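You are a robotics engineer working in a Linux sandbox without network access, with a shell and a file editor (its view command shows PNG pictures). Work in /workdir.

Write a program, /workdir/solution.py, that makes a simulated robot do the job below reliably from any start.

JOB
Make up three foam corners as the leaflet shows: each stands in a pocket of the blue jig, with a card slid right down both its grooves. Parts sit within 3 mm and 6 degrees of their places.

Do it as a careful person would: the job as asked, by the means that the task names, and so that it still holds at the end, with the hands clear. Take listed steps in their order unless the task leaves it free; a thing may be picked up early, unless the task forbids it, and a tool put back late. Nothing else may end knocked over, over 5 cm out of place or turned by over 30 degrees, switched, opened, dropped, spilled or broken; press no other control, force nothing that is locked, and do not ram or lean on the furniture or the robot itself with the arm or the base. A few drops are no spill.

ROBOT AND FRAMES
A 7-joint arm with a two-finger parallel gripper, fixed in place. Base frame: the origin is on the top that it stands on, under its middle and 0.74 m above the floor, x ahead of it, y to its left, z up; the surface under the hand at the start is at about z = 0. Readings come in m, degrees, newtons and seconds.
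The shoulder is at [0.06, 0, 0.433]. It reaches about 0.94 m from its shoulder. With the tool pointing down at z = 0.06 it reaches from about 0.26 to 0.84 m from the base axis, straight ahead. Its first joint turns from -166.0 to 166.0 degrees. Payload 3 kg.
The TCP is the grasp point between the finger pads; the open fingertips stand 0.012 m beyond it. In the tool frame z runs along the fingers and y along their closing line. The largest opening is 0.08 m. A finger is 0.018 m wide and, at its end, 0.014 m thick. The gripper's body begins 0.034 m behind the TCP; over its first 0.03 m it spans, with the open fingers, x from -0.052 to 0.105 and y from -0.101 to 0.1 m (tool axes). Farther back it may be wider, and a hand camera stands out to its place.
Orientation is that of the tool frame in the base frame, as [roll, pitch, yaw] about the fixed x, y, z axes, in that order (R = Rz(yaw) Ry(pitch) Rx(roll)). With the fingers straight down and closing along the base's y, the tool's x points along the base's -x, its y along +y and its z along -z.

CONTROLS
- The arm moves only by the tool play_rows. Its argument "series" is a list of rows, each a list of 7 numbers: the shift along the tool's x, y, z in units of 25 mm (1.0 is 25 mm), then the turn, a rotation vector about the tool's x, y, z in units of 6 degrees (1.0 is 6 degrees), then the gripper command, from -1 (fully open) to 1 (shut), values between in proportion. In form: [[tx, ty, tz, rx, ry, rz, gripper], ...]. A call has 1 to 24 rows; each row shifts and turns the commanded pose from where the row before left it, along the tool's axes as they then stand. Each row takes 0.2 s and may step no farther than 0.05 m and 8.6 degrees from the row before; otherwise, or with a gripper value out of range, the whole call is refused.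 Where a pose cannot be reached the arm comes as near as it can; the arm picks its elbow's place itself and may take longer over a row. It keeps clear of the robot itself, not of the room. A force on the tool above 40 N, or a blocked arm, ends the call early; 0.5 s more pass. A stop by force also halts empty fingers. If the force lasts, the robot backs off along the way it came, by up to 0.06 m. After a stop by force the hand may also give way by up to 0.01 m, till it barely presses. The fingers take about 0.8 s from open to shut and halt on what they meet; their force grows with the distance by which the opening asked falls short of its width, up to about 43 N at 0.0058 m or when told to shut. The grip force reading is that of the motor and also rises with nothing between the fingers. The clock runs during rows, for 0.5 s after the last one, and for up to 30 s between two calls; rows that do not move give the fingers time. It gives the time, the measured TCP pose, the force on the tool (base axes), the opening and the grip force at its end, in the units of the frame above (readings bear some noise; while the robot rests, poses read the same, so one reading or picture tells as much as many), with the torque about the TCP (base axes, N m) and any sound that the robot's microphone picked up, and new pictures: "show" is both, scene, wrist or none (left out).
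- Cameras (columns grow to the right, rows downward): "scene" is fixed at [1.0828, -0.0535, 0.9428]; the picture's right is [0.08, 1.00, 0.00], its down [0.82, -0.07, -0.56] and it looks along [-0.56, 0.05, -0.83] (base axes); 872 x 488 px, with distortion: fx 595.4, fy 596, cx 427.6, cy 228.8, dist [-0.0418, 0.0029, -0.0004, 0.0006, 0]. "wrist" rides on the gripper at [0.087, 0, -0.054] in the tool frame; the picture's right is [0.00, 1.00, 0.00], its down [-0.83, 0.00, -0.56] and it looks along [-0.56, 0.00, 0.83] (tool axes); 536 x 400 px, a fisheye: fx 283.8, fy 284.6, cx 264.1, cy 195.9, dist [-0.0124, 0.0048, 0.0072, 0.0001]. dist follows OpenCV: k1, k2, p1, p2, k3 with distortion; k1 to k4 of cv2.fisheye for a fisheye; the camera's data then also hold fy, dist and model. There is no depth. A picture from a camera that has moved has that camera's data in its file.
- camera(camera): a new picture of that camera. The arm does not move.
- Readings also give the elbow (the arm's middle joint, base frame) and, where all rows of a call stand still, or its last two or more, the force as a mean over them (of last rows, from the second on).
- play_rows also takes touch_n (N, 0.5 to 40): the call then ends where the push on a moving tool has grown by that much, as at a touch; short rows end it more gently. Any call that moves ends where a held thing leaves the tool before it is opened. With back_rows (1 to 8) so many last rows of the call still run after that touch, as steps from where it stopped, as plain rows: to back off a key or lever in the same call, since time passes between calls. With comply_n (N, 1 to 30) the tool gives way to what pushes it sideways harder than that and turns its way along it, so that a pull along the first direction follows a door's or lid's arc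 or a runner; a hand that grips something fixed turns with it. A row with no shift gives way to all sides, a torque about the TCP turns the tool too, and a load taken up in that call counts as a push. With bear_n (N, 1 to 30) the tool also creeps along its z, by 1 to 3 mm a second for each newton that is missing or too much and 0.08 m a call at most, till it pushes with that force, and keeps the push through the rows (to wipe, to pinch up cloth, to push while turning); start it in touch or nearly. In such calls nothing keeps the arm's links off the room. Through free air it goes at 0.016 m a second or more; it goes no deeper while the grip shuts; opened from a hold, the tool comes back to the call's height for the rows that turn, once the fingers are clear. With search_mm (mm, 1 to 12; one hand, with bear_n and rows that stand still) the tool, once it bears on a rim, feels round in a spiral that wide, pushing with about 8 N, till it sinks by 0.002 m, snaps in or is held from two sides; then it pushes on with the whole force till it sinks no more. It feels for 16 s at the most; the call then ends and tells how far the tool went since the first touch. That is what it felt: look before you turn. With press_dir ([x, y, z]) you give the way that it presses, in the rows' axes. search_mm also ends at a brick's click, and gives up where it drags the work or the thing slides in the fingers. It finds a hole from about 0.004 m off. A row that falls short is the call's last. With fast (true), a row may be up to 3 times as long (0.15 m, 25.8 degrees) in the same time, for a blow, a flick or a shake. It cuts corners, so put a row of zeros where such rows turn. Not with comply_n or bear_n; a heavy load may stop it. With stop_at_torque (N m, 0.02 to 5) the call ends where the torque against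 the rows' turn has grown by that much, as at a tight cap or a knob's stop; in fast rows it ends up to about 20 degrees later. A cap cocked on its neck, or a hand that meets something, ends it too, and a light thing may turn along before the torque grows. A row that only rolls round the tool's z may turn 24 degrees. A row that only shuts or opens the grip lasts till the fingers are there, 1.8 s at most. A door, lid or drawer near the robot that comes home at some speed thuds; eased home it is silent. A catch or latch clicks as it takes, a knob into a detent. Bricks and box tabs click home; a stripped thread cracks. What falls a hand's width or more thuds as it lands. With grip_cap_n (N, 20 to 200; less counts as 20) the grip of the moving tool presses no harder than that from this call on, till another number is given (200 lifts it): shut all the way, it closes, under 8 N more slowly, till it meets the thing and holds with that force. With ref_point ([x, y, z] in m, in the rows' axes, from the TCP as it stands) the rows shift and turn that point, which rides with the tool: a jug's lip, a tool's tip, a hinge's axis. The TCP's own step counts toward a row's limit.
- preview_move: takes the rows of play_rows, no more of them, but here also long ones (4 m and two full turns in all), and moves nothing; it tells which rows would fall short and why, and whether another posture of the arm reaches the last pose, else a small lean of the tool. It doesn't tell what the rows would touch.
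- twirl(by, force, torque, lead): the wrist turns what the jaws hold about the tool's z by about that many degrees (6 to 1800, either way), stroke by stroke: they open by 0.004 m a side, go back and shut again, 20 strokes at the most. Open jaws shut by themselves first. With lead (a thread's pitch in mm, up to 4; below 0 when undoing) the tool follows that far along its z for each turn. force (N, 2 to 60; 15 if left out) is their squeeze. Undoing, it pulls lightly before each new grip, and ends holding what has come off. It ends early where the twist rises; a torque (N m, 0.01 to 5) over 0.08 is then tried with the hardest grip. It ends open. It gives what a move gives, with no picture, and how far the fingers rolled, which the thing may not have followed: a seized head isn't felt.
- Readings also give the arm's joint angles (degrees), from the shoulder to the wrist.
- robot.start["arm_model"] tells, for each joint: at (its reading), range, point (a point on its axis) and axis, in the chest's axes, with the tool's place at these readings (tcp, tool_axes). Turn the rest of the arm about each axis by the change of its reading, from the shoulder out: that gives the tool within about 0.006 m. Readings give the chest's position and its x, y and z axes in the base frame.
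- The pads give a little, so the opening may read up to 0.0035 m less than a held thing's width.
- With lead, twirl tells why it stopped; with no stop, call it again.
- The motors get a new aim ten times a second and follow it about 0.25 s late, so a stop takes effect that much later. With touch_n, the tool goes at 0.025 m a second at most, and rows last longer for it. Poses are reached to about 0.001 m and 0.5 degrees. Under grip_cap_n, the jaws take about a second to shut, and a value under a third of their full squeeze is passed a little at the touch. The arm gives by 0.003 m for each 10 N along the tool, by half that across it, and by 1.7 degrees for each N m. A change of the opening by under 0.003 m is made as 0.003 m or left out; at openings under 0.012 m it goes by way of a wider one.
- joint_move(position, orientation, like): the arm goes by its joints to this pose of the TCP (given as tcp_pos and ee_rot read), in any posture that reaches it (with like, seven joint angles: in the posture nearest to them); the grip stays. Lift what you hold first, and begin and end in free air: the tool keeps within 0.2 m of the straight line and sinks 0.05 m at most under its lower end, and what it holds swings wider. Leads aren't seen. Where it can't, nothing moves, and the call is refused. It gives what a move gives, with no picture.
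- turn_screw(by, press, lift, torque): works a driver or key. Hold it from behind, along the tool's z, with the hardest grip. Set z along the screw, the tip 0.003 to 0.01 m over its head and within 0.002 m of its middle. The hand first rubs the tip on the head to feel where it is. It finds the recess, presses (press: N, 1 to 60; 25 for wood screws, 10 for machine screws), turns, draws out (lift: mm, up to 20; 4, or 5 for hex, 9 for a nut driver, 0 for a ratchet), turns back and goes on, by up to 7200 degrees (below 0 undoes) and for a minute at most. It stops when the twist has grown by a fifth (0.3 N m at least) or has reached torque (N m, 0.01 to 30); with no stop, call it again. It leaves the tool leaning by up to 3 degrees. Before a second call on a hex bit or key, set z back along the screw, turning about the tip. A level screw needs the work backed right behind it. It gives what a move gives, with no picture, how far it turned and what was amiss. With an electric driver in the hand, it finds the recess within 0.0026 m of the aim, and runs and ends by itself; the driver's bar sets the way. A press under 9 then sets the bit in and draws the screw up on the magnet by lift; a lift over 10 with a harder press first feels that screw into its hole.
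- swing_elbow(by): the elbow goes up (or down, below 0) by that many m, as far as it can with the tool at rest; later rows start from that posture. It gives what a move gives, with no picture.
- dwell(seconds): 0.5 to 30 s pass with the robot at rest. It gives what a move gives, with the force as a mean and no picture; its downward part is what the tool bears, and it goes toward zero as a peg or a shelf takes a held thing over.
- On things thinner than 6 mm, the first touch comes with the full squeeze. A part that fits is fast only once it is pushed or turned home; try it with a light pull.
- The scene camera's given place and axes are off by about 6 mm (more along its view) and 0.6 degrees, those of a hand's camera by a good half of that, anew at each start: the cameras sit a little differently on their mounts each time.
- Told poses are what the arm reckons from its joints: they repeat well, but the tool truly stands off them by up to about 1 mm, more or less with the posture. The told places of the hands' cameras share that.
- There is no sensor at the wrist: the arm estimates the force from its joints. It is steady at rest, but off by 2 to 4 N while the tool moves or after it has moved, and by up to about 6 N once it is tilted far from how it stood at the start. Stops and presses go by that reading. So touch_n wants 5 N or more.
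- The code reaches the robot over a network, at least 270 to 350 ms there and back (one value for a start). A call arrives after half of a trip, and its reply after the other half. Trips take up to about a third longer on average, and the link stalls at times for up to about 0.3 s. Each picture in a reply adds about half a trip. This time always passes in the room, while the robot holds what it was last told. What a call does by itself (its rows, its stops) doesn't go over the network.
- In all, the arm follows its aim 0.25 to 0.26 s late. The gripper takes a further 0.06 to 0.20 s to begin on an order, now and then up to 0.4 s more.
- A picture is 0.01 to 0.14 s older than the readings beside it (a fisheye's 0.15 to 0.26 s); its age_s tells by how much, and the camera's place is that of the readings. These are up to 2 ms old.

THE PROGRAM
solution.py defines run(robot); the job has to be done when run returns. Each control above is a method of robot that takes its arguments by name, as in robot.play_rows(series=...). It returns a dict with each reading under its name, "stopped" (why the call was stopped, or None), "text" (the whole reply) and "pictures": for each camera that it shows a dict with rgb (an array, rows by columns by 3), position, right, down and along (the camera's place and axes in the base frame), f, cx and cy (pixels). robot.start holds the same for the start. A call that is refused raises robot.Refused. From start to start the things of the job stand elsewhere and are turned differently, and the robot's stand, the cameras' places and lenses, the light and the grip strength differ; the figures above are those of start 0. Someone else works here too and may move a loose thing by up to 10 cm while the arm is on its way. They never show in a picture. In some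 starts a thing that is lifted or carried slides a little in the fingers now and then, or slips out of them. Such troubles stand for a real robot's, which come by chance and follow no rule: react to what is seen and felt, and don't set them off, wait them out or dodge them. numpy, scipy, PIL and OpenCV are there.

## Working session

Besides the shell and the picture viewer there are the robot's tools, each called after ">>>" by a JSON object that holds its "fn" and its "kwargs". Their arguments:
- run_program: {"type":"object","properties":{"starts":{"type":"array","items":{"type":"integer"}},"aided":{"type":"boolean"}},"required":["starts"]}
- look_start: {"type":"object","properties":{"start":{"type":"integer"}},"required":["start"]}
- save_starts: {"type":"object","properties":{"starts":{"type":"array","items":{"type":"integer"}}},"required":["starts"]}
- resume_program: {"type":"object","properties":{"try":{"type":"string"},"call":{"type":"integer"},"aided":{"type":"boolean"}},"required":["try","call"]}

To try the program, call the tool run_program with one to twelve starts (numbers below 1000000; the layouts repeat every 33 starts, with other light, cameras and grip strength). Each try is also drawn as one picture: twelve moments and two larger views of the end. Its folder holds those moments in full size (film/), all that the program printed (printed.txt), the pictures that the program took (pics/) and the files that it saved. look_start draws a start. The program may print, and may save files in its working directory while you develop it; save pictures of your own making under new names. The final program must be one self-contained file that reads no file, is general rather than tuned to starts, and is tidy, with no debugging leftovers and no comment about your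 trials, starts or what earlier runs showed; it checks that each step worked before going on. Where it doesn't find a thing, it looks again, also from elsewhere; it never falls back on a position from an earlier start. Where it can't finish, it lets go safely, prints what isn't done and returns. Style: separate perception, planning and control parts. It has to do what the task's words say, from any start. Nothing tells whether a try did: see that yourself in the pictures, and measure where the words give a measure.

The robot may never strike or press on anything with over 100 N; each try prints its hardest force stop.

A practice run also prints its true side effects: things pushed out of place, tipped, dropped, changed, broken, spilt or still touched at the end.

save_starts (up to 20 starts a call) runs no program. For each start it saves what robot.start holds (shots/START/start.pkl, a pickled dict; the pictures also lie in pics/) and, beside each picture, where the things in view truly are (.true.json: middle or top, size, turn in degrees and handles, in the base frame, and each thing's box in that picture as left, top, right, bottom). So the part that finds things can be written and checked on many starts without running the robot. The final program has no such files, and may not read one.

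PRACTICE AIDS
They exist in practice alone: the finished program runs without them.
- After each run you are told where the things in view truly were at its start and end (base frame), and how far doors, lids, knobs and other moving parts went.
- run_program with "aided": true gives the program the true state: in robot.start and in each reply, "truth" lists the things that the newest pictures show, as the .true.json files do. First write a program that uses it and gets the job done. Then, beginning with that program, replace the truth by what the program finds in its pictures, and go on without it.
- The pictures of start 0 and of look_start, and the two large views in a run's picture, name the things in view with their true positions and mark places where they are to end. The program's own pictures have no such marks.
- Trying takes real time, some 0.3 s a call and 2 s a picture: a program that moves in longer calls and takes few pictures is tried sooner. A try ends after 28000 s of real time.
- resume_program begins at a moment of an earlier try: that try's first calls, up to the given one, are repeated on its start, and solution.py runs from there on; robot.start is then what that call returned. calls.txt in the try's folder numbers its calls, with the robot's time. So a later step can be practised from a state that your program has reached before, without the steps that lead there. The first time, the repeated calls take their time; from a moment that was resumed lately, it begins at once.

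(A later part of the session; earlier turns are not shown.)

```bash
cd /workdir; cat src/b_view.py src/c_find.py
```

```text
# ======================================================================================
# Perception
# ======================================================================================

def ramp(values, low, high):
    return np.clip((values - low) / (high - low), 0, 1)


def colour_cast(rgb):
    """The camera's tint: the logarithms of red, green and blue over green, where things are about grey."""
    levels = np.log(np.asarray(rgb, np.float32)[::3, ::3].reshape(-1, 3) + 4)
    tints = (levels - levels[:, 1:2])[(levels[:, 1] > np.log(50)) & (levels.max(axis=1) < np.log(250))]
    grey = (np.abs(tints[:, 0] - tints[:, 2] - 0.08) < 0.25) & (np.abs(tints.sum(axis=1) + 0.04) < 0.13)
    return np.median(tints[grey], axis=0) if grey.sum() > 20 else np.zeros(3, np.float32)


def camera_pose(picture):
    axes = np.array([picture["right"], picture["down"], picture["along"]], float).T
    return make_pose(picture["position"], Rotation.from_matrix(axes).as_matrix())


class View:
    """One picture with its camera: where that is told to be, and where it is with its mount's error."""

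    def __init__(self, picture, cast, told, mount_error=None, tool=None, opening=0.0):
        self.cast, self.told, self.calibrated = cast, told, mount_error is not None
        self.pose = told @ mount_error if self.calibrated else told
        self.focal = np.array([picture["f"], picture.get("fy", picture["f"])])
        self.centre = np.array([picture["cx"], picture["cy"]])
        self.dist = np.r_[picture.get("dist", []), np.zeros(5)]
        self.fisheye = picture.get("model") == "fisheye"
        self.image = cv2.GaussianBlur(np.asarray(picture["rgb"], np.float32), (0, 0), 0.7)
        self.tool = tool
        self.hand = [] if tool is None else hand_parts(tool, opening)
        self._colours = self._edge_maps = None

    @property
    def eye(self):
        return self.pose[:3, 3]

    def project(self, points, pose=None):
        """Pixels of points, for the camera's own pose or another."""
        pose = self.pose if pose is None else pose
        local = (points - pose[:3, 3]) @ pose[:3, :3]
        flat, depth, k = local[..., :2], local[..., 2], self.dist
        if self.fisheye:
            radius = np.linalg.norm(flat, axis=-1) + 1e-12
            angle = np.minimum(np.arctan2(radius, depth), 1.5)
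            a2 = angle ** 2
            flat = flat * (angle * (1 + a2 * (k[0] + a2 * (k[1] + a2 * (k[2] + a2 * k[3])))) / radius)[..., None]
        else:
            x, y = np.moveaxis(np.clip(flat / np.maximum(depth, 1e-6)[..., None], -1.3, 1.3), -1, 0)
            r2 = x * x + y * y
            scale = 1 + r2 * (k[0] + r2 * (k[1] + r2 * k[4]))
            flat = np.stack([x * scale + 2 * k[2] * x * y + k[3] * (r2 + 2 * x * x),
                             y * scale + 2 * k[3] * x * y + k[2] * (r2 + 2 * y * y)], axis=-1)
        return flat * self.focal + self.centre

    def frames(self, pixels, border=5):
        size = np.array(self.image.shape[1::-1])
        inside = np.all((pixels > border) & (pixels < size - 1 - border), axis=-1)
        if self.fisheye:
            inside &= np.linalg.norm(pixels - self.centre, axis=-1) < 1.05 * self.focal[0]
        return inside

    def sees(self, points, others=()):
        """Which points are in the picture and hidden neither by the hand nor by the other things."""
        seen = self.frames(self.project(points))
        for things, margin in ((self.hand, 2 * MM), (others, 0.3 * MM)):
            for solid, pose in things:
                back = inverse(pose)
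                seen[seen] = ~solid.hides(transform(back, points[seen]), transform(back, self.eye), margin)
        return seen

    def sample(self, image, pixels, method=cv2.INTER_LINEAR):
        grid = np.atleast_2d(pixels[..., 0]).astype(np.float32), np.atleast_2d(pixels[..., 1]).astype(np.float32)
        if not grid[0].size:
            return np.zeros(pixels.shape[:-1] + image.shape[2:], np.float32)
        return cv2.remap(image, *grid, method).reshape(pixels.shape[:-1] + image.shape[2:])

    def colour(self, name):
        """A map, from 0 to 1, of how much each pixel looks like that material."""
        if self._colours is None:
            red, green, blue = np.moveaxis(np.log(self.image + 4) - self.cast, -1, 0)
            warmth, greenness = red - blue, green - red
            wood = ramp(warmth, 0.1, 0.22) * ramp(-greenness, -0.05, 0.0)
            beyond_wood = warmth - np.interp(green, np.log([80, 135, 210]), [0.68, 0.6, 0.46]).astype(np.float32)
            white = (ramp(-np.abs(warmth + 0.04), -0.28, -0.18) * ramp(-greenness, -0.13, -0.07)
                     * ramp(green, np.log(30), np.log(55)))
            short_of_wood = np.interp(green, np.log([110, 155, 185, 210]), [0.32, 0.25, 0.19, 0.11]) - warmth
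            pale = ramp(short_of_wood, -0.03, 0.03) * ramp(-greenness, -0.1, -0.05) * ramp(warmth, -0.45, -0.3)
            self._colours = {"pale": pale.astype(np.float32), "blue": ramp(blue - green, 0.12, 0.24) * ramp(-warmth, 0.25, 0.4),
                             "wood": wood, "kraft": wood * ramp(beyond_wood, -0.05, 0.05), "white": white,
                             "dull kraft": wood * ramp(warmth, 0.15, 0.45),
                             "table": ramp(greenness, 0.06, 0.11) * ramp(green - blue, -0.08, -0.02)}
        return self._colours[name]

    def edge_maps(self):
        """For eight directions, how clearly each pixel lies on an edge that crosses that direction."""
        if self._edge_maps is None:
            dx, dy = (cv2.Sobel(self.image, cv2.CV_32F, *order, scale=1 / 8) for order in ((1, 0), (0, 1)))
            maps = []
            for angle in np.arange(8) * np.pi / 8:
                c, s = float(np.cos(angle)), float(np.sin(angle))
                across, along = np.linalg.norm(c * dx + s * dy, axis=2), np.linalg.norm(c * dy - s * dx, axis=2)
                strength = np.maximum(across - 1.2 * along - 0.7, 0)
                maps.append(cv2.GaussianBlur(strength / (strength + 6), (0, 0), 1.0))
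            self._edge_maps = np.array(maps)
        return self._edge_maps

    def nearest_edges(self, pixels, normals, span):
        """Offset along the normal, and strength, of the likeliest edge within the span of each pixel."""
        steps = np.arange(-span - 1, span + 1.01, 0.5)
        line = pixels[:, None] + steps[:, None] * normals[:, None]
        sideways = (normals[:, ::-1] * [-1, 1])[:, None]
        profile = sum(self.sample(self.image, line + k * sideways, cv2.INTER_CUBIC) for k in (-1.2, 0, 1.2)) / 3
        slope = np.linalg.norm(profile[:, 2:] - profile[:, :-2], axis=2)
        before, at, after = slope[:, :-2], slope[:, 1:-1], slope[:, 2:]
        merit = np.where((at >= before) & (at > after), np.sqrt(at) * np.exp(-(steps[2:-2] / span) ** 2), 0)
        best = np.arange(len(pixels)), merit.argmax(axis=1)
        bend = np.minimum(before[best] - 2 * at[best] + after[best], -1e-6)
        offsets = steps[2:-2][best[1]] + np.clip(0.25 * (before[best] - after[best]) / bend, -0.5, 0.5)
        return offsets, np.where(merit[best] > 0, at[best], 0)


def hand_parts(tool, opening):
    return [(PALM, tool)] + [(finger, tool @ make_pose((0, side * opening / 2, 0))) for side, finger in FINGERS.items()]


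def visible_edges(view, solid, pose, others=()):
    """Edge points of a thing that the view shows (in the thing's frame), their pixels and normals."""
    eye = transform(inverse(pose), view.eye)
    facing = np.einsum("nij,nj->ni", solid.edge_faces, unit(eye - solid.edge_points)) > 0
    keep = facing.sum(axis=1) == 1 if solid is CARD else facing.any(axis=1)
    keep[keep] = ~solid.hides(solid.edge_points[keep], eye)
    keep[keep] = view.sees(transform(pose, solid.edge_points[keep]), others)
    points = solid.edge_points[keep]
    pixels = view.project(transform(pose, points))
    tangents = view.project(transform(pose, points + MM * solid.edge_ways[keep])) - pixels
    scale = view.focal[0] * MM / np.linalg.norm(points - eye, axis=1)
    long = np.linalg.norm(tangents, axis=1) > 0.2 * scale
    return points[long], pixels[long], unit(tangents[long])[:, ::-1] * [-1, 1]


def edge_support(view, solid, pose, others=()):
    """The share of a thing's visible edges that the picture bears out, and how many points that rests on."""
    _, pixels, normals = visible_edges(view, solid, pose, others)
    offsets, strengths = view.nearest_edges(pixels, normals, 2.0)
    return np.sum((np.abs(offsets) < 1.0) & (strengths > 3)) / max(len(pixels), 1), len(pixels)


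def colour_support(view, solid, pose, others=()):
    """The share of a thing's visible faces that have the right colour, and how many points that rests on.

    Of foam only the upper faces count, since its sides take on the tint of what is near.
    """
    eye = transform(inverse(pose), view.eye)
    keep = np.sum(solid.skin_normals * unit(eye - solid.skin), axis=1) > 0.15
    if solid is FOAM:
        keep &= solid.skin_normals @ pose[2, :3] > 0.5
    keep[keep] = ~solid.hides(solid.skin[keep], eye)
    keep[keep] = view.sees(transform(pose, solid.skin[keep]), others)
    pixels, names = view.project(transform(pose, solid.skin[keep])), solid.skin_colours[keep]
    total = sum(view.sample(view.colour(name), pixels[names == name]).sum() for name in set(names))
    return total / max(len(names), 1), len(names)


def fit_edges(views, solid, guess, doubt, others=(), spans=(4, 3, 2, 2), mount_doubt=None, prior=None):
    """Fit a thing's pose, and if asked the camera's mount error, to the edges in some views.

    The doubt is how far the pose may lie from the prior (or the guess): six figures, in the thing's axes.
    """
    prior = guess if prior is None else prior
    doubts = np.r_[doubt, [] if mount_doubt is None else mount_doubt]
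    mount = step_between(views[0].told, views[0].pose)
    values = np.r_[step_between(prior, guess), [] if mount_doubt is None else mount] / doubts

    def unpack(scaled):
        full = scaled * doubts
        return prior @ step_pose(full[:6]), step_pose(full[6:] if len(full) > 6 else mount)

    for span in spans:
        pose, error = unpack(values)
        matches = []
        for view in views:
            if mount_doubt is not None:
                view.pose = view.told @ error
            points, pixels, normals = visible_edges(view, solid, pose, others)
            offsets, strengths = view.nearest_edges(pixels, normals, span)
            weights = ramp(strengths, 2, 14)
            matches.append((view, points, pixels + offsets[:, None] * normals, normals, weights))

        def misses(scaled):
            pose, error = unpack(scaled)
            return np.concatenate([
                ((view.project(transform(pose, points), view.pose if mount_doubt is None else view.told @ error)
                  - targets) * normals).sum(axis=1) for view, points, targets, normals, _ in matches])

        trust = np.concatenate([match[4] for match in matches])
        base = misses(values)
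        slopes = np.array([(misses(values + 1e-3 * e) - base) / 1e-3 for e in np.eye(len(values))]).T
        change = np.zeros(len(values))
        for _ in range(6):
            weights = 0.3 * trust / (1 + ((base + slopes @ change) / (span / 4)) ** 2)
            change = -np.linalg.solve((slopes.T * weights) @ slopes + np.eye(len(values)),
                                      slopes.T @ (weights * base) + values)
        values = values + change
    return unpack(values)


def search_nearby(view, solid, guess, ranges, others=(), pivot=np.eye(4), count=3):
    """The best few poses on a grid round a guess. Ranges: {axis of the pivot frame, 0 to 5: (extent, step)}."""
    points, _, normals = visible_edges(view, solid, guess, others)
    if len(points) < 10:
        return [guess]
    every = max(1, len(points) // 200)
    points = transform(inverse(pivot), points[::every])
    bins = np.round(np.arctan2(normals[::every, 1], normals[::every, 0]) * 8 / np.pi).astype(int) % 8
    ticks = [np.arange(-round(e / s), round(e / s) + 1) * s for e, s in (ranges.get(i, (0, 1)) for i in range(6))]
    steps = np.array(list(itertools.product(*ticks)), float)
    maps, scores = view.edge_maps(), []
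    for part in np.array_split(steps, len(steps) // 500 + 1):
        turned = Rotation.from_rotvec(part[:, 3:], degrees=True).as_matrix() @ points.T
        pixels = view.project(transform(guess @ pivot, turned.transpose(0, 2, 1) + part[:, None, :3]))
        columns, rows = (np.clip(np.round(pixels[..., i]).astype(int), 0, maps.shape[2 - i] - 1) for i in (0, 1))
        scores.append(maps[bins, rows, columns].mean(axis=1))
    scores, grain = np.concatenate(scores), np.array([ranges.get(i, (0, 1))[1] for i in range(6)])
    best = []
    while len(best) < count and scores.max() > 0:
        step = steps[scores.argmax()]
        best.append(guess @ pivot @ step_pose(step) @ inverse(pivot))
        scores[np.all(np.abs(steps - step) < 2.5 * grain, axis=1)] = 0
    return best or [guess]


def doubts(across, height, lean, yaw):
    """Six figures of doubt about a pose, from millimetres and degrees."""
    return np.array([across * MM, across * MM, height * MM, lean, lean, yaw])


class Kind:
    """How a kind of thing is looked for: by the outline of its main face, of one colour, at one height."""

    def __init__(self, solid, colour, outline, level, foot, yaws, lean):
        self.solid, self.colour, self.outline = solid, colour, np.array(outline) * MM
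        self.level, self.foot, self.yaws, self.lean = level * MM, foot * MM, yaws, lean


def rectangle(length, width):
    return [(-length / 2, -width / 2), (length / 2, -width / 2), (length / 2, width / 2), (-length / 2, width / 2)]


FOAMS = Kind(FOAM, "white", [(-45, -45), (-25, -45), (-25, 25), (45, 25), (45, 45), (-45, 45)],
             105, 5, range(0, 360, 6), 3.0)
JIGS = Kind(JIG, "blue", rectangle(345, 120), 14, 0, range(0, 180, 3), 0.1)
STANDS = Kind(STAND, "wood", rectangle(170, 170), 6, 0, range(0, 90, 4), 0.1)
WORKSPACE = np.array([[-0.25, -0.85], [1.1, 0.85]])


def plan_pixels(view, level, area, cell):
    """The pixels of a grid on a level plane, and which of them the picture covers."""
    xs, ys = (np.arange(area[0][i], area[1][i], cell) for i in (0, 1))
    pixels = view.project(np.dstack([*np.meshgrid(xs, ys), np.full((len(ys), len(xs)), level)]))
    return pixels, view.frames(pixels, 2)


def outline_candidates(view, kind, area, count):
    """Poses where the kind's colour fills its outline and an edge runs round it, the best first."""
    cell = 3 * MM
    half = int(np.linalg.norm(kind.outline, axis=1).max() / cell) + 6
    pixels, covered = plan_pixels(view, kind.level, area, cell)
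    colour = np.pad(view.sample(view.colour(kind.colour), pixels) * covered, half).astype(np.float32)
    flat = view.sample(view.image, pixels)
    dx, dy = (np.pad(cv2.Sobel(flat, cv2.CV_32F, *order, scale=1 / 8) * covered[..., None],
                     ((half, half), (half, half), (0, 0))) for order in ((1, 0), (0, 1)))
    xx, xy, yy = (dx * dx).sum(axis=2), (dx * dy).sum(axis=2), (dy * dy).sum(axis=2)
    best, turns = np.zeros(covered.shape, np.float32), np.zeros(covered.shape)

    def mean_under(image, mask):
        return cv2.matchTemplate(image, (mask / mask.sum()).astype(np.float32), cv2.TM_CCORR)

    for yaw in kind.yaws:
        corners = np.round((kind.outline @ turn(UP, yaw)[:2, :2].T / cell + half) * 16).astype(np.int32)
        inside, *lines = np.zeros((3, 2 * half + 1, 2 * half + 1), np.uint8)
        cv2.fillPoly(inside, [corners], 1, shift=4)
        for i, (a, b) in enumerate(zip(corners, np.roll(corners, -1, axis=0))):
            cv2.line(lines[i % 2], a.tolist(), b.tolist(), 1, shift=4)
        c, s = float(np.cos(np.radians(yaw))), float(np.sin(np.radians(yaw)))
        slopes = [np.sqrt(np.abs(a * a * xx + 2 * a * b * xy + b * b * yy)) for a, b in ((-s, c), (c, s))]
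        edges = 0
        for line, across, along in zip(lines, slopes, slopes[::-1]):
            strength = np.maximum(across - 1.2 * along - 1, 0)
            edges = edges + mean_under(cv2.GaussianBlur(strength / (strength + 5), (0, 0), 0.8), line) / 2
        filled = mean_under(colour, cv2.erode(inside, np.ones((3, 3), np.uint8)))
        if kind.solid is not FOAM:
            edges = edges + 0.4 * (filled - mean_under(colour, cv2.dilate(inside, np.ones((9, 9), np.uint8)) - inside))
        score = edges * ramp(filled, 0.1, 0.7)
        turns[score > best] = yaw
        best = np.maximum(best, score)
    found = []
    while len(found) < count and best.max() > 0.1:
        row, column = np.unravel_index(best.argmax(), best.shape)
        found.append(level_pose(area[0][0] + column * cell, area[0][1] + row * cell, kind.foot, turns[row, column]))
        cv2.circle(best, (int(column), int(row)), 8, 0, -1)
    return found


def likeness(view, solid, pose, others=()):
    """From 0 to 1: how well the picture shows that thing at that pose."""
    edges, count = edge_support(view, solid, pose, others)
    colours = colour_support(view, solid, pose, others)[0]
    return edges * ramp(colours, 0.3, 0.7) * ramp(count / len(solid.edge_points), 0.03, 0.14)


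def stands_on_table(view, solid, pose):
    """Whether table or board shows round a thing's foot."""
    radius = np.abs(solid.corners[:, :2]).max(axis=0) * 1.15 + 20 * MM
    angles = np.radians(np.arange(0, 360, 10))
    ring = np.clip(np.c_[np.cos(angles), np.sin(angles)] * 1.3, -1, 1) * radius
    points = transform(pose, np.c_[ring, np.zeros(len(ring))])
    pixels = view.project(points[view.sees(points, [(solid, pose)])])
    return np.sum(view.sample(view.colour("table") + view.colour("wood"), pixels)) > max(0.25 * len(pixels), 3)


def locate(view, solid, guess, doubt, others=(), ranges=None, pivot=np.eye(4)):
    """A thing's pose near a guess, and its likeness there."""
    starts = [guess] + (search_nearby(view, solid, guess, ranges, others, pivot) if ranges else [])
    fits = [fit_edges([view], solid, start, doubt, others, prior=guess)[0] for start in starts]
    merits = [likeness(view, solid, pose, others) for pose in fits]
    best = int(np.argmax(merits)) if max(merits) > merits[0] + 0.05 else 0
    return fits[best], merits[best]


def slide_ranges(across, yaw, step=1.5):
    return {0: (across * MM, step * MM), 1: (across * MM, step * MM), 5: (yaw, step * 1.3)}


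def placed(pose, parts):
    return [(solid, pose @ place) for solid, place in parts]


def cards_in(stand, slots):
    return [(CARD, stand @ SLOTS[i]) for i in slots]


def cards_show(view, stand, load, others=()):
    """From 0 to 1: how much kraft shows where the cards of a stand would be."""
    cards = placed(stand, load)
    shares, counts = np.array([colour_support(view, *card, [*others, (STAND, stand), *cards[:i], *cards[i + 1:]])
                               for i, card in enumerate(cards)]).T
    return ramp((shares @ counts + 8) / (counts.sum() + 10), -0.1, 0.75)


def find_things(view, kind, area=WORKSPACE, others=(), tries=6, load=()):
    """Things of a kind that stand upright within an area: (pose, likeness), the best first.

    The load is what such a thing carries, as (shape, pose in its frame).
    """
    height_doubt = 2.0 if view.calibrated else 8.0
    doubt = doubts(10, height_doubt, max(kind.lean, height_doubt / 8), 6)
    found = []
    for candidate in outline_candidates(view, kind, area, tries):
        if kind is FOAMS and any(apart(candidate, pose)[0] < 0.06 and merit > 0.7 for pose, merit in found):
            continue
        for yaw in {JIG: (0, 180), STAND: (0, 90)}.get(kind.solid, (0,)):
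            guess = candidate @ level_pose(0, 0, 0, yaw)
            if stands_on_table(view, kind.solid, guess):
                pose, merit = locate(view, kind.solid, guess, doubt, [*others, *placed(guess, load)],
                                     slide_ranges(9, 6, 2.2))
                found.append((pose, merit * (cards_show(view, pose, load, others) if kind is STANDS and load else 1)))
    distinct = []
    for pose, merit in sorted(found, key=lambda item: -item[1]):
        better = [(kind.solid, other) for other, _ in distinct]
        if gap([(kind.solid, pose)], [*better, *others]) > -8 * MM:
            distinct.append((pose, likeness(view, FOAM, pose, [*others, *better]) if kind is FOAMS else merit))
    return sorted(distinct, key=lambda item: -item[1])


def table_edge(view, start, others):
    """The table's edge as a pose on it whose y points off the table, sought along the y of the start pose."""
    sides, lengths = np.arange(-0.12, 0.125, 0.01), np.arange(0, 0.35, MM)
    points = transform(start, [[x, y, 0] for x in sides for y in lengths])
    seen = view.sees(points, others).reshape(len(sides), -1)
    table = view.sample(view.colour("table"), view.project(points).reshape(len(sides), -1, 2))
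    ends = np.cumsum((table - 0.5) * seen, axis=1).argmax(axis=1)
    clear = np.array([10 < end < len(lengths) - 10 and row[end - 10:end + 10].all() for row, end in zip(seen, ends)])
    if clear.sum() < 6:
        return None
    slope, length = siegelslopes(lengths[ends[clear]] + MM / 2, sides[clear])
    return start @ level_pose(0, length, 0, np.degrees(np.arctan(slope)))


def fit_held_corner(view, foam):
    """A held corner's pose, wherever it has slid between the pads; None if it doesn't show."""
    for across, swing, step in ((10, 12, 1.5), (22, 40, 2.5)):
        ranges = {0: (across * MM, step * MM), 2: (across * MM, step * MM), 4: (swing, step)}
        pose, merit = locate(view, FOAM, foam, doubts(across / 2, across / 2, swing / 4, 2), (), ranges,
                             inverse(foam) @ view.tool)
        if merit > 0.65:
            break
    return pose if merit > 0.4 else None


def strip_along(view, start, end, before):
    """The picture, free of its tint, on a strip from before one point to another: half a pixel a sample."""
    first, last = view.project(np.array([start, end]))
    way = unit(last - first)
    along, across = np.arange(-before, np.linalg.norm(last - first), 0.5), np.arange(-14, 14.1, 0.5)
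    pixels = first + along[:, None, None] * way + across[None, :, None] * way[::-1] * [1, -1]
    return view.sample(view.image, pixels) / np.exp(view.cast), pixels


def ridge_of(values, distance):
    """How far each value of a strip exceeds those at a distance on either side of it."""
    return values - np.maximum(np.roll(values, distance, axis=1), np.roll(values, -distance, axis=1))


def line_start(ridge, pixels, least):
    """The pixel where a thin line begins that runs on to the strip's end; None if there is no such line."""
    column = np.maximum(ridge[len(ridge) // 2:], 0).mean(axis=0).argmax()
    if not 8 <= column < ridge.shape[1] - 8:
        return None
    strength = ridge[:, column - 4:column + 5].max(axis=1)
    present = strength > least
    row = int((np.cumsum(~present) - np.cumsum(present)).argmax())
    if present[row:].mean() < 0.6 or not 8 <= row < len(ridge) - 30:
        return None
    rising = np.clip(strength[row - 8:row + 8] / np.median(strength[row + 6:row + 24]), 0, 1)
    weights = np.maximum(ridge[row + 4:row + 40, column - 8:column + 9], 0).sum(axis=0)
    middle = weights @ pixels[row + 7, column - 8:column + 9] / weights.sum()
    return middle + (0.5 - rising.sum()) * (pixels[1, 0] - pixels[0, 0])


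def card_tip(view, card):
    """The pixel of the near low corner of a card in the fingers, which is seen edge on."""
    strip, pixels = strip_along(view, *transform(card, [CARD_TIP, (CARD_TIP + CARD_SHOULDER) / 2]), 40)
    return line_start(ridge_of(np.maximum(strip[..., 0] - strip[..., 2], 0), 13), pixels, 9)


def card_heel(view, card):
    """The pixel of the far top corner of a card in the fingers."""
    strip, pixels = strip_along(view, *transform(card, [CARD_HEEL, CARD_SHOULDER]), 14)
    levels = np.log(strip + 8)
    brown, dark = ridge_of(levels[..., 0] - levels[..., 2], 10), ridge_of(-levels[..., 1], 10)
    return line_start(np.minimum(np.maximum(brown, 0.4 * dark), 0.3), pixels, 0.12)


def fit_held_card(view, card):
    """A held card's pose, shifted so that its corners lie where the picture shows them; None if it doesn't show."""
    tip, heel = card_tip(view, card), card_heel(view, card)
    if tip is None:
        return None

    def misses(shift, heel):
        shown = view.project(transform(card, np.array([CARD_TIP, CARD_HEEL]) + shift * MM))
        sliding = [shift[2], 2.5] if heel is None else [shift[2] / 6, shown[1, 1] - heel[1]]
        return np.r_[(shown[0] - tip) / 0.4, shift[:2] / [1.5, 3], sliding]

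    fits = [least_squares(misses, np.zeros(3), args=[pixel]) for pixel in (None, heel)]
    return card @ make_pose(min(fits, key=lambda fit: fit.cost).x * MM)


def groove_shows(view, foam, groove):
    """Whether a view looks at the open side of a groove."""
    return transform(inverse(foam @ GROOVES[groove]), view.eye)[1] < -0.03


def card_stands_proud(view, foam, groove):
    """How far the card in a groove stands above its place; None if no card shows there."""
    heights = np.arange(60, 170) * MM
    points = np.array([[[x * MM, MM, z] for z in heights] for x in (-8, -4, 0, 4, 8)])
    pixels = view.project(transform(foam @ GROOVES[groove], points))
    kraft = np.median(view.sample(view.colour("dull kraft"), pixels) * view.frames(pixels), axis=0) > 0.5
    if kraft[:15].mean() < 0.6:
        return None
    return heights[8 + np.convolve(kraft[8:], np.ones(3))[2:].argmin()] - MM / 2 - CARD_HEIGHT


class Eyes:
    """Takes pictures and knows how the hand's camera sits."""

    def __init__(self, arm, start):
        wrist, scene = start["pictures"]["wrist"], start["pictures"]["scene"]
        self.arm = arm
        self.mount, self.mount_error = inverse(arm.tool) @ camera_pose(wrist), None
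        rows, columns = wrist["rgb"].shape[:2]
        self.wrist_cast = colour_cast(wrist["rgb"][int(0.92 * rows):, columns // 3:2 * columns // 3])
        self.scene_cast = colour_cast(scene["rgb"])

    def wrist(self):
        picture = self.arm.picture("wrist")
        tool = make_pose(self.arm.tool[:3, 3], camera_pose(picture)[:3, :3] @ self.mount[:3, :3].T)
        return View(picture, self.wrist_cast, tool @ self.mount, self.mount_error, tool, self.arm.opening)

    def scene(self):
        picture = self.arm.picture("scene")
        return View(picture, self.scene_cast, camera_pose(picture), tool=self.arm.tool, opening=self.arm.opening)

    def calibrate(self, views, sightings):
        """Fit the mount's error to views of the jig from several sides; gives the jig's pose."""
        mount_doubt, jig_doubt = doubts(5, 8, 0.5, 0.5), doubts(20, 0.3, 0.1, 5)
        level = level_pose(*sightings[0][:2, 3], 0, yaw_of(sightings[0]))

        def misses(values):
            error, jig = step_pose(values[:6] * mount_doubt), level @ step_pose(values[6:] * jig_doubt)
            return np.concatenate([step_between(jig, view.told @ error @ inverse(view.pose) @ seen)
                                   / doubts(0.7, 1, 0.5, 0.3) for view, seen in zip(views, sightings)] + [values])

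        values = least_squares(misses, np.zeros(12), loss="soft_l1").x
        for view in views:
            view.pose = view.told @ step_pose(values[:6] * mount_doubt)
        jig, self.mount_error = fit_edges(views, JIG, level @ step_pose(values[6:] * jig_doubt), jig_doubt,
                                          mount_doubt=mount_doubt, prior=level)
        return jig
```

```bash
cd /workdir; cat src/c_stray.py src/d_plan.py
```

```text
CARD_FACE = np.array(list(itertools.product(np.linspace(-22, 22, 7), [0], np.linspace(-37.5, 37.5, 11)))) * MM
FOAM_FRAME = 0.96 * (FOAM.edge_points - FOAM.middle)[np.abs(FOAM.edge_points[:, :2]).max(axis=1) > 44 * MM][::5]
CARD_OUTLINE = np.array([[-25.5, 0, 0], [25.5, 0, 0], [25.5, 0, 82], [-25.5, 0, 82]]) * MM
END_FOR_END = turn_about(CARD.middle, [0, 1, 0], 180)
FOAM_LOOKALIKES = [turn_about(FOAM.middle, -APEX, 180)] + [
    turn_about(np.array([-45, 45, 0]) * MM, unit(np.array([1.0, -1.0, 1.0])), angle) for angle in (120, -120)]


def stray_evidence(view, solid, things):
    """A map: 1 where a card's or corner's colour shows that no known one explains, 0 where one could hide, else -1."""
    def covered(parts):
        cover = np.zeros(view.image.shape[:2], np.uint8)
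        for part, pose in parts:
            pixels = view.project(transform(pose, part.edge_points))
            cv2.fillConvexPoly(cover, cv2.convexHull(np.round(pixels).astype(np.int32)), 1)
        return cv2.dilate(cover, np.ones((5, 5), np.uint8)) > 0

    colour = view.colour("kraft" if solid is CARD else "pale")
    colour = cv2.morphologyEx(colour, cv2.MORPH_OPEN, np.ones((5, 5), np.uint8))
    hidden = covered(view.hand + [thing for thing in things if thing[0] in (FOAM, CARD)])
    alike = covered([thing for thing in things if thing[0] is solid] + view.hand * (solid is FOAM))
    return cv2.GaussianBlur((np.where(hidden, colour, 2 * colour - 1) * ~alike).astype(np.float32), (0, 0), 1.5)


def stray_hints(views, maps, area, size, count=3):
    """Places within an area where the views agree on evidence of a thing of some size, the likeliest first."""
    cell = 6 * MM
    grid = np.stack(np.meshgrid(*(np.arange(*span, cell) for span in [*area.T, (MM, 0.125)]), indexing="ij"), axis=-1)
    votes = 0
    for view, evidence in zip(views, maps):
        pixels = view.project(grid.reshape(len(grid), -1, 3))
        vote = view.sample(evidence, pixels) * view.frames(pixels)
        votes = votes + np.minimum(vote, 3 * vote).reshape(grid.shape[:3])
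    mass, hints = gaussian_filter(np.maximum(votes - len(views) / 3, 0), size / 4 / cell, mode="constant"), []
    mass *= np.exp(-(np.linalg.norm(grid[..., :2] - area.mean(axis=0), axis=-1) / 0.2) ** 2)
    while len(hints) < count and mass.max() > 0.01:
        hints.append(grid[np.unravel_index(mass.argmax(), mass.shape)])
        mass[np.linalg.norm((grid - hints[-1])[..., :2], axis=-1) < size] = 0
    return hints


def stray_guesses(views, maps, solid, hint, tribes):
    """Poses of a thing near a hint that cover the most evidence, bred from random ones; the best first."""
    def merits(middles, turns):
        axes = turns.as_matrix()
        points = middles[:, None] + (CARD_FACE if solid is CARD else FOAM_FRAME) @ axes.transpose(0, 2, 1)
        total = 10 * np.minimum(points[..., 2].min(axis=1), 0)
        for view, evidence in zip(views, maps):
            pixels, weight = view.project(points), 1.0
            if solid is CARD:
                weight = np.abs(np.sum(unit(view.eye - middles) * axes[..., 1], axis=1))
                weight *= (np.linalg.norm(view.eye - hint) / np.linalg.norm(view.eye - middles, axis=1)) ** 2
            total += weight * (view.sample(evidence, pixels) * view.frames(pixels)).mean(axis=1)
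        return total

    chance, brood = np.random.default_rng(0), 40
    middles, turns = hint + chance.normal(0, 0.01, (3000, 3)), Rotation.from_quat(chance.normal(size=(3000, 4)))
    best = np.argsort(-merits(middles, turns))[:3 * tribes:3]
    for spread in np.geomspace(1, 0.04, 22):
        parents = np.repeat(best, brood)
        steps = chance.normal(0, spread, (len(parents), 6)) * (np.arange(len(parents)) % brood > 0)[:, None]
        middles, turns = middles[parents] + 0.008 * steps[:, :3], turns[parents] * Rotation.from_rotvec(steps[:, 3:] / 3)
        scores = merits(middles, turns)
        best = scores.reshape(tribes, brood).argmax(axis=1) + brood * np.arange(tribes)
    return [make_pose(middles[i], turns[i].as_matrix()) @ make_pose(-solid.middle) for i in best[np.argsort(-scores[best])]]


def fit_stray(views, solid, guess, things):
    """A thing's pose near a guess, its likeness there, and the weight of the edges that bear it out."""
    pose = fit_edges(views, solid, guess, doubts(5, 5, 6, 6), things, (8, 6, 4, 3, 2) if solid is FOAM else (4, 3, 2, 2))[0]
    edges, counts = np.array([edge_support(view, solid, pose, things) for view in views]).T
    colours, areas = np.array([colour_support(view, solid, pose, things) for view in views]).T
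    merit = edges @ counts / (counts.sum() + 10) * ramp(colours @ areas / (areas.sum() + 10), 0.3, 0.7)
    return pose, merit, (merit - 0.5) * (counts.sum() if merit > 0.5 else 1)


def find_stray(views, solid, area, things):
    """The pose and the likeness of a card or corner that lies anyhow within an area and is none of the known things."""
    maps, fits = [stray_evidence(view, solid, things) for view in views], [(None, 0.0, -1.0)]
    size, tribes, lookalikes = (0.09, 30, FOAM_LOOKALIKES) if solid is FOAM else (0.06, 12, [])
    for hint in stray_hints(views, maps, area, size):
        guesses = stray_guesses(views, maps, solid, hint, tribes)
        guesses = [guess for i, guess in enumerate(guesses) if all(apart(guess, other)[1] > 5 for other in guesses[:i])]
        near = [fit_stray(views, solid, guess, things) for guess in guesses[:tribes // 3]]
        best = max(near, key=lambda fit: fit[2])[0]
        fits += near + [fit_stray(views, solid, best @ change, things) for change in lookalikes]
        if max(fit[1] for fit in fits) > 0.72:
            break
    return max(fits, key=lambda fit: fit[2])[:2]

# ======================================================================================
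# Planning
# ======================================================================================

HAND_DOWN = np.diag([-1.0, 1.0, -1.0])
TRAVEL_HEIGHT, CARRY_HEIGHT, SEARCH_HEIGHT = 0.19, 0.225, 0.32
INNER_RADIUS, CARD_RADIUS = 0.36, 0.33
FOAM_GRIP_DEPTH, CARD_GRIP_DEPTHS = 11 * MM, (8 * MM, 5 * MM, 2 * MM)
FOAM_OPENING, CARD_OPENING, RAIL_OPENING, RAIL_GRIP = 46 * MM, 22 * MM, 30 * MM, 22 * MM
LEAST_SPARE = 3 * MM


class Reach:
    """What the arm can reach, from the arm's own model."""

    def __init__(self, start):
        model = start["arm_model"]
        points, along = np.array(model["point"]), np.array(model["tool_axes"])[2]
        self.shoulder = np.array(start["chest position"]) + points[0] @ np.array(start["chest axes"])
        self.stretch = np.linalg.norm(points[3] - points[0]) + np.linalg.norm(points[4] - points[3])
        hand = np.array(model["tcp"]) - points[4]
        self.hand_length = abs(hand @ along)
        self.wrist_offset = np.sqrt(hand @ hand - self.hand_length ** 2)
        self.roll_range = -np.array(model["range"][6])[::-1]

    def spare(self, tool):
        """How much farther the arm could stretch at this pose of the tool."""
        back = self.shoulder - (tool[:3, 3] - self.hand_length * tool[:3, 2])
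        height = back @ tool[:3, 2]
        return self.stretch - np.hypot(height, np.linalg.norm(back - height * tool[:3, 2]) - self.wrist_offset)

    def radius(self, pose):
        return np.linalg.norm((pose[:3, 3] - self.shoulder)[:2])

    def bearing(self, position):
        return np.degrees(np.arctan2(position[1] - self.shoulder[1], position[0] - self.shoulder[0]))

    def at_radius(self, tool, radius):
        return shifted(tool, unit((tool[:3, 3] - self.shoulder) * [1, 1, 0]) * (radius - self.radius(tool)))

    def kept_out(self, tool, radius=INNER_RADIUS):
        """The pose, moved away from the robot's body if it lies inside the radius."""
        return self.at_radius(tool, max(radius, self.radius(tool)))

    def within(self, tool):
        """The pose, drawn in towards the robot as far as the arm needs to reach it."""
        while self.spare(tool) < LEAST_SPARE and self.radius(tool) > INNER_RADIUS:
            tool = self.at_radius(tool, self.radius(tool) - 3 * MM)
        return tool

    def split(self, tool):
        """A tool's turn as its lean from straight down and its heading, counted as the last joint counts it."""
        axis = np.cross(-UP, tool[:3, 2])
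        lean = axis / max(np.linalg.norm(axis), 1e-12) * angle_between(-UP, tool[:3, 2])
        upright = make_pose(axes=Rotation.from_rotvec(-lean, degrees=True).as_matrix() @ tool[:3, :3] @ HAND_DOWN)
        middle = self.roll_range.mean() + self.bearing(tool[:3, 3])
        return lean, middle + (yaw_of(upright) - middle + 180) % 360 - 180

    def roll_spare(self, tool):
        """About how many degrees the last joint stands from its nearer stop."""
        roll = self.split(tool)[1] - self.bearing(tool[:3, 3])
        return min(roll - self.roll_range[0], self.roll_range[1] - roll)

    def upright_place(self, tool):
        """The pose, moved to where the upper arm stands upright, so that it can roll without swinging the hand."""
        return shifted(self.at_radius(at_height(tool, 0.4), 0.54), self.hand_length * (tool[:3, 2] + UP))

    def plain_posture(self, tool):
        """Rough joint angles for a pose, with the elbow straight up."""
        bearing = self.bearing(tool[:3, 3])
        return np.array([bearing, 0, 0, 120, 0, 60, bearing - self.split(tool)[1]])

    def path(self, start, goal, stride, turn_stride=8.0):
        """Poses along the straight line, the hand turning the way round that keeps its last joint in range."""
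        (lean0, yaw0), (lean1, yaw1) = self.split(start), self.split(goal)
        if apart(start, goal)[1] < 20:
            yaw1 = yaw0 + (yaw1 - yaw0 + 180) % 360 - 180
        swing = np.hypot(np.linalg.norm(lean1 - lean0), yaw1 - yaw0) * 1.1
        count = int(max(1, np.ceil(apart(start, goal)[0] / stride), np.ceil(swing / turn_stride)))
        least = min(self.radius(start), self.radius(goal), INNER_RADIUS) - MM

        def pose_at(part):
            lean = Rotation.from_rotvec(lean0 + part * (lean1 - lean0), degrees=True).as_matrix()
            axes = lean @ turn(UP, yaw0 + part * (yaw1 - yaw0)) @ HAND_DOWN
            return self.kept_out(make_pose(start[:3, 3] + part * (goal[:3, 3] - start[:3, 3]), axes), least)

        for count in range(count, 10 * count):
            poses = [pose_at(part) for part in np.arange(1, count + 1) / count]
            if max(np.linalg.norm((a - b)[:3, 3]) for a, b in zip(poses, [start] + poses)) < 1.15 * stride:
                break
        return poses


def backed_off(tool, distance):
    return tool @ make_pose((0, 0, -distance))


def at_height(pose, height):
    return shifted(pose, (height - pose[2, 3]) * UP)


def viewpoint(reach, mount, target, heading, height, slope=60):
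    """A pose of the tool at a height from which the hand's camera looks down a slope at a point, along a heading."""
    natural = np.degrees(np.arcsin(mount[2, 2]))
    outward = heading + (reach.bearing(target) - heading + 180) % 360 - 180
    options = itertools.product(np.linspace(heading, outward, 7), range(slope, 14, -7), (0, 20, -20, 40, -40))
    for way, tilt, pan in sorted(options, key=lambda o: abs(o[0] - heading) - 2 * o[1] + abs(o[2]) / 3):
        upright = turn(UP, way + pan) @ HAND_DOWN
        axes = turn(upright[:, 1], tilt - natural) @ upright
        sight, tool = turn(UP, -pan) @ axes @ mount[:3, 2], make_pose(target - axes @ mount[:3, 3], axes)
        tool = reach.kept_out(shifted(tool, sight * (height - tool[2, 3]) / sight[2]))
        if reach.spare(tool) > 0.015 and reach.roll_spare(tool) > 15:
            return tool
    raise Trouble("that place is too far away to look at")


def low_points(parts):
    points = np.vstack([transform(pose, np.vstack([solid.edge_points, solid.skin])) for solid, pose in parts])
    return points[points[:, 2] < max(0.16, points[:, 2].min() + MM)]


def gap(parts, things):
    """The least gap between some parts and some things, both lists of (shape, pose)."""
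    points = low_points(parts)
    return min([solid.distance(transform(inverse(pose), points)).min() for solid, pose in things], default=1.0)


def lowest(solid, pose):
    return transform(pose, solid.corners)[:, 2].min()


def clearance(parts, things):
    """The least gap between some parts and the things or the table."""
    return min(gap(parts, things), low_points(parts)[:, 2].min() - 6 * MM)


def whole_hand(tool, opening):
    return hand_parts(tool, opening) + [(HAND_FITTINGS, tool)]


class Grasp:
    """A pinch on a corner's wall. With a skew the corner swings square to the pads as they shut."""

    def __init__(self, wall, side, along, pitch, skew):
        self.choice = wall, side, along, pitch, skew
        self.wall, self.pitch, self.skew = wall, pitch, skew
        way = np.array([[1.0, 0, 0], [0, -1.0, 0]][wall])
        point = np.array([[-45, 35, 0], [-35, 45, 0]][wall]) * MM + along * way + (FOAM_HEIGHT - FOAM_GRIP_DEPTH) * UP
        closing = np.cross(-UP, side * way)
        axes = turn(closing, pitch) @ np.c_[side * way, closing, -UP]
        self.tool = make_pose(point, turn(way, skew) @ axes)
        self.held = inverse(make_pose(point, axes))
        self.cost = abs(pitch) + 2.5 * abs(skew) + 0.4 * abs(along - 56 * MM) / MM + 3 * (side < 0)
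        self.upright = abs(pitch) <= 10


GRASPS = sorted((Grasp(*choice) for choice in itertools.product(
    (0, 1), (1, -1), np.array([49, 56, 63]) * MM, range(-45, 46, 5), range(-40, 41, 5))), key=lambda g: g.cost)


def grasp_fits(reach, grasp, foam, things):
    tool = foam @ grasp.tool
    if reach.spare(tool) < LEAST_SPARE or reach.roll_spare(tool) < 20:
        return False
    way_in = [backed_off(tool, d) for d in (0, 0.012, 0.024)]
    return (all(clearance(whole_hand(pose, FOAM_OPENING), [(FOAM, foam)]) > 2 * MM for pose in way_in)
            and clearance(whole_hand(foam @ inverse(grasp.held), WALL + 3 * MM), [(FOAM, foam)]) > 1 * MM
            and all(clearance(whole_hand(pose, FOAM_OPENING), things) > 4 * MM for pose in way_in[::2]))


def can_seat(reach, tool, things):
    """Whether the tool can take this pose to stand a corner in the jig."""
    return (angle_between(tool[:3, 2], -UP) < 25 and reach.roll_spare(tool) > 15 and reach.spare(tool) > 0.015
            and gap(whole_hand(tool, FOAM_OPENING), things) > 2 * MM)


def plan_grasp(reach, foam, seat, things):
    """The best grasp of a corner, if possible one that serves to stand it in its seat too; None if there is none."""
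    best = None
    for grasp in GRASPS:
        if best and grasp.cost >= best[0]:
            break
        tool, placing = foam @ grasp.tool, seat @ inverse(grasp.held)
        if reach.spare(tool) < LEAST_SPARE:
            continue
        direct = grasp.upright and reach.roll_spare(placing) > 20 and reach.spare(placing) > 0.02
        cost = grasp.cost + 0.2 * max(0, 70 - reach.roll_spare(tool)) + 0.5 * max(0, 0.02 - reach.spare(tool)) / MM
        cramp = 0.2 * max(0, 70 - reach.roll_spare(placing)) + 0.5 * max(0, 0.34 - reach.radius(placing)) / MM
        cost += min(cramp, 29) if direct else 30
        if (not best or cost < best[0]) and grasp_fits(reach, grasp, foam, things):
            best = cost, grasp


def plan_resting_place(reach, foam, held, landmarks, things):
    """A free place within easy reach, among the landmarks, where a held corner can be stood to be taken anew."""
    corners = np.array([pose[:2, 3] for pose in landmarks])
    weights = np.array([w for w in itertools.product(range(7), repeat=len(corners)) if sum(w) == 6]) / 6
    options = []
    for (x, y), swing in itertools.product(weights @ corners, (0, -30, 30, -60, 60)):
        place = level_pose(x, y, 6 * MM, yaw_of(foam) + swing)
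        tool = place @ inverse(held)
        if reach.radius(place) < 0.76 and reach.spare(tool) > 0.02 and reach.roll_spare(tool) > 20:
            options.append((apart(place, foam)[0] + abs(swing) * MM, place, tool))
    for _, place, tool in sorted(options, key=lambda option: option[0]):
        if gap([(FOAM, place)], things) > 25 * MM and clearance(whole_hand(tool, FOAM_OPENING), things) > 6 * MM:
            return place
    return None


def plan_low_route(reach, start, goal, held, things):
    """Poses of the tool that carry a corner round the tall things; they end short of the goal where that can't be.

    The corner keeps to the stretch of table between the jig and the corners, where nothing else stands.
    """
    tall = [thing for thing in things if thing[0] in (FOAM, CARD)]
    load = [(FOAM, start @ held), (FOAM, goal @ held)]
    bounds = cv2.convexHull(np.float32([point for solid, pose in things + load if solid in (FOAM, JIG)
                                        for point in transform(pose, solid.corners)[:, :2]]))
    points = transform(inverse(start), low_points([load[0], *whole_hand(start, WALL)])[::5])

    def room(poses):
        cloud = np.vstack([transform(pose, points) for pose in poses])
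        return min([solid.distance(transform(inverse(pose), cloud)).min() for solid, pose in tall], default=1.0)

    def free(first, last):
        poses = reach.path(first, last, 15 * MM)
        middles = [transform(pose @ held, FOAM.middle)[:2] for pose in poses]
        return (all(cv2.pointPolygonTest(bounds, middle.tolist(), True) > 0.02 for middle in middles)
                and all(reach.spare(pose) > 0 for pose in poses) and all(room([pose]) > least for pose in poses))

    least = min(12 * MM, room([start, goal]) - MM)
    shifts = [np.zeros(3)] + [turn(UP, yaw)[:, 0] * length for length in (0.06, 0.12) for yaw in range(0, 360, 30)]
    outs, ins = ([pose for pose in (shifted(end, shift) for shift in shifts) if free(end, pose)] for end in (start, goal))
    routes = sorted(itertools.product(outs, ins),
                    key=lambda route: sum(apart(*leg)[0] for leg in zip((start, *route), (*route, goal))))
    for route in routes[:60]:
        if free(*route):
            return [*route, goal]
    return [min(outs + [start], key=lambda pose: apart(pose, goal)[0])]


def away_from_robot(reach, stand):
    """The level direction across the stand's slots that leads away from the robot."""
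    across = stand[:3, 1] * [1, 1, 0]
    return across * np.sign(across @ (stand[:3, 3] - reach.shoulder))


def inside_edge(edge, pose):
    """How far a place lies within the table's edge."""
    return -transform(inverse(edge), pose[:3, 3])[1]


def plan_card_order(reach, stand, slots, jig, strays):
    """Slots in the order to use them: those clear of stray cards first, the outer line first, the jig's side first."""
    def rank(slot):
        card = stand @ SLOTS[slot]
        parts = [(CARD, card), *hand_parts(card @ inverse(card_in_hand(CARD_GRIP_DEPTHS[0])), CARD_OPENING)]
        return (gap(parts, [(CARD, stray) for stray in strays]) < MM, -round(SLOTS[slot][:3, 3] @ away, 3),
                apart(card, jig)[0])

    away = stand[:3, :3].T @ away_from_robot(reach, stand)
    return sorted(slots, key=rank)


def plan_stand_shift(reach, stand, slots, edge, things):
    """How to draw the stand away from the robot's body so that the hand gets at the cards in these slots."""
    def innermost(shift):
        return min(reach.radius(shifted(stand, shift * away) @ SLOTS[slot]) for slot in slots)

    shift, away = 0.0, away_from_robot(reach, stand)
    if innermost(shift) < CARD_RADIUS - 0.015:
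        while (innermost(shift) < CARD_RADIUS and inside_edge(edge, shifted(stand, shift * away)) > 0.07
               and gap([(STAND, shifted(stand, (shift + 5 * MM) * away))], things) > 4 * MM):
            shift += 5 * MM
    return shift * away


def plan_rail_grasp(reach, stand, shift, things):
    """The pose of the tool that pinches a slot's rails and has room to slide the stand; None if there is none."""
    options = []
    for slot, flip in itertools.product(SLOTS, (0, 180)):
        tool = at_height(stand @ slot, RAIL_GRIP) @ make_pose(axes=turn(UP, flip) @ HAND_DOWN)
        way = [shifted(tool, part * shift) for part in np.linspace(0, 1, 5)]
        room = min(gap(whole_hand(pose, RAIL_OPENING), things) for pose in way)
        if room > 5 * MM and reach.roll_spare(tool) > 15:
            options.append((3 * min(room, 0.015) + reach.radius(way[-1]) + 1e-4 * reach.roll_spare(tool), tool))
    return max(options, key=lambda option: option[0])[1] if options else None


def card_in_hand(depth):
    """A card in the tool's frame, its x towards the camera, pinched so far below its top."""
    return inverse(make_pose((0, 0, CARD_HEIGHT - depth), np.diag([1.0, -1.0, -1.0])))


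def plan_card_grasp(reach, card, things):
    """The pose of the tool that pinches a card's top, and the card in the tool's frame."""
    options = []
    for flip, depth in itertools.product((0, 180), CARD_GRIP_DEPTHS):
        held = card_in_hand(depth)
        tool = card @ level_pose(0, 0, 0, flip) @ inverse(held)
        room = min(gap(whole_hand(tool, CARD_OPENING), things), 3 * MM)
        options.append((20 * room / MM + depth / MM + 0.2 * min(reach.roll_spare(tool), 90), tool, held))
    return max(options, key=lambda option: option[0])[1:]
```

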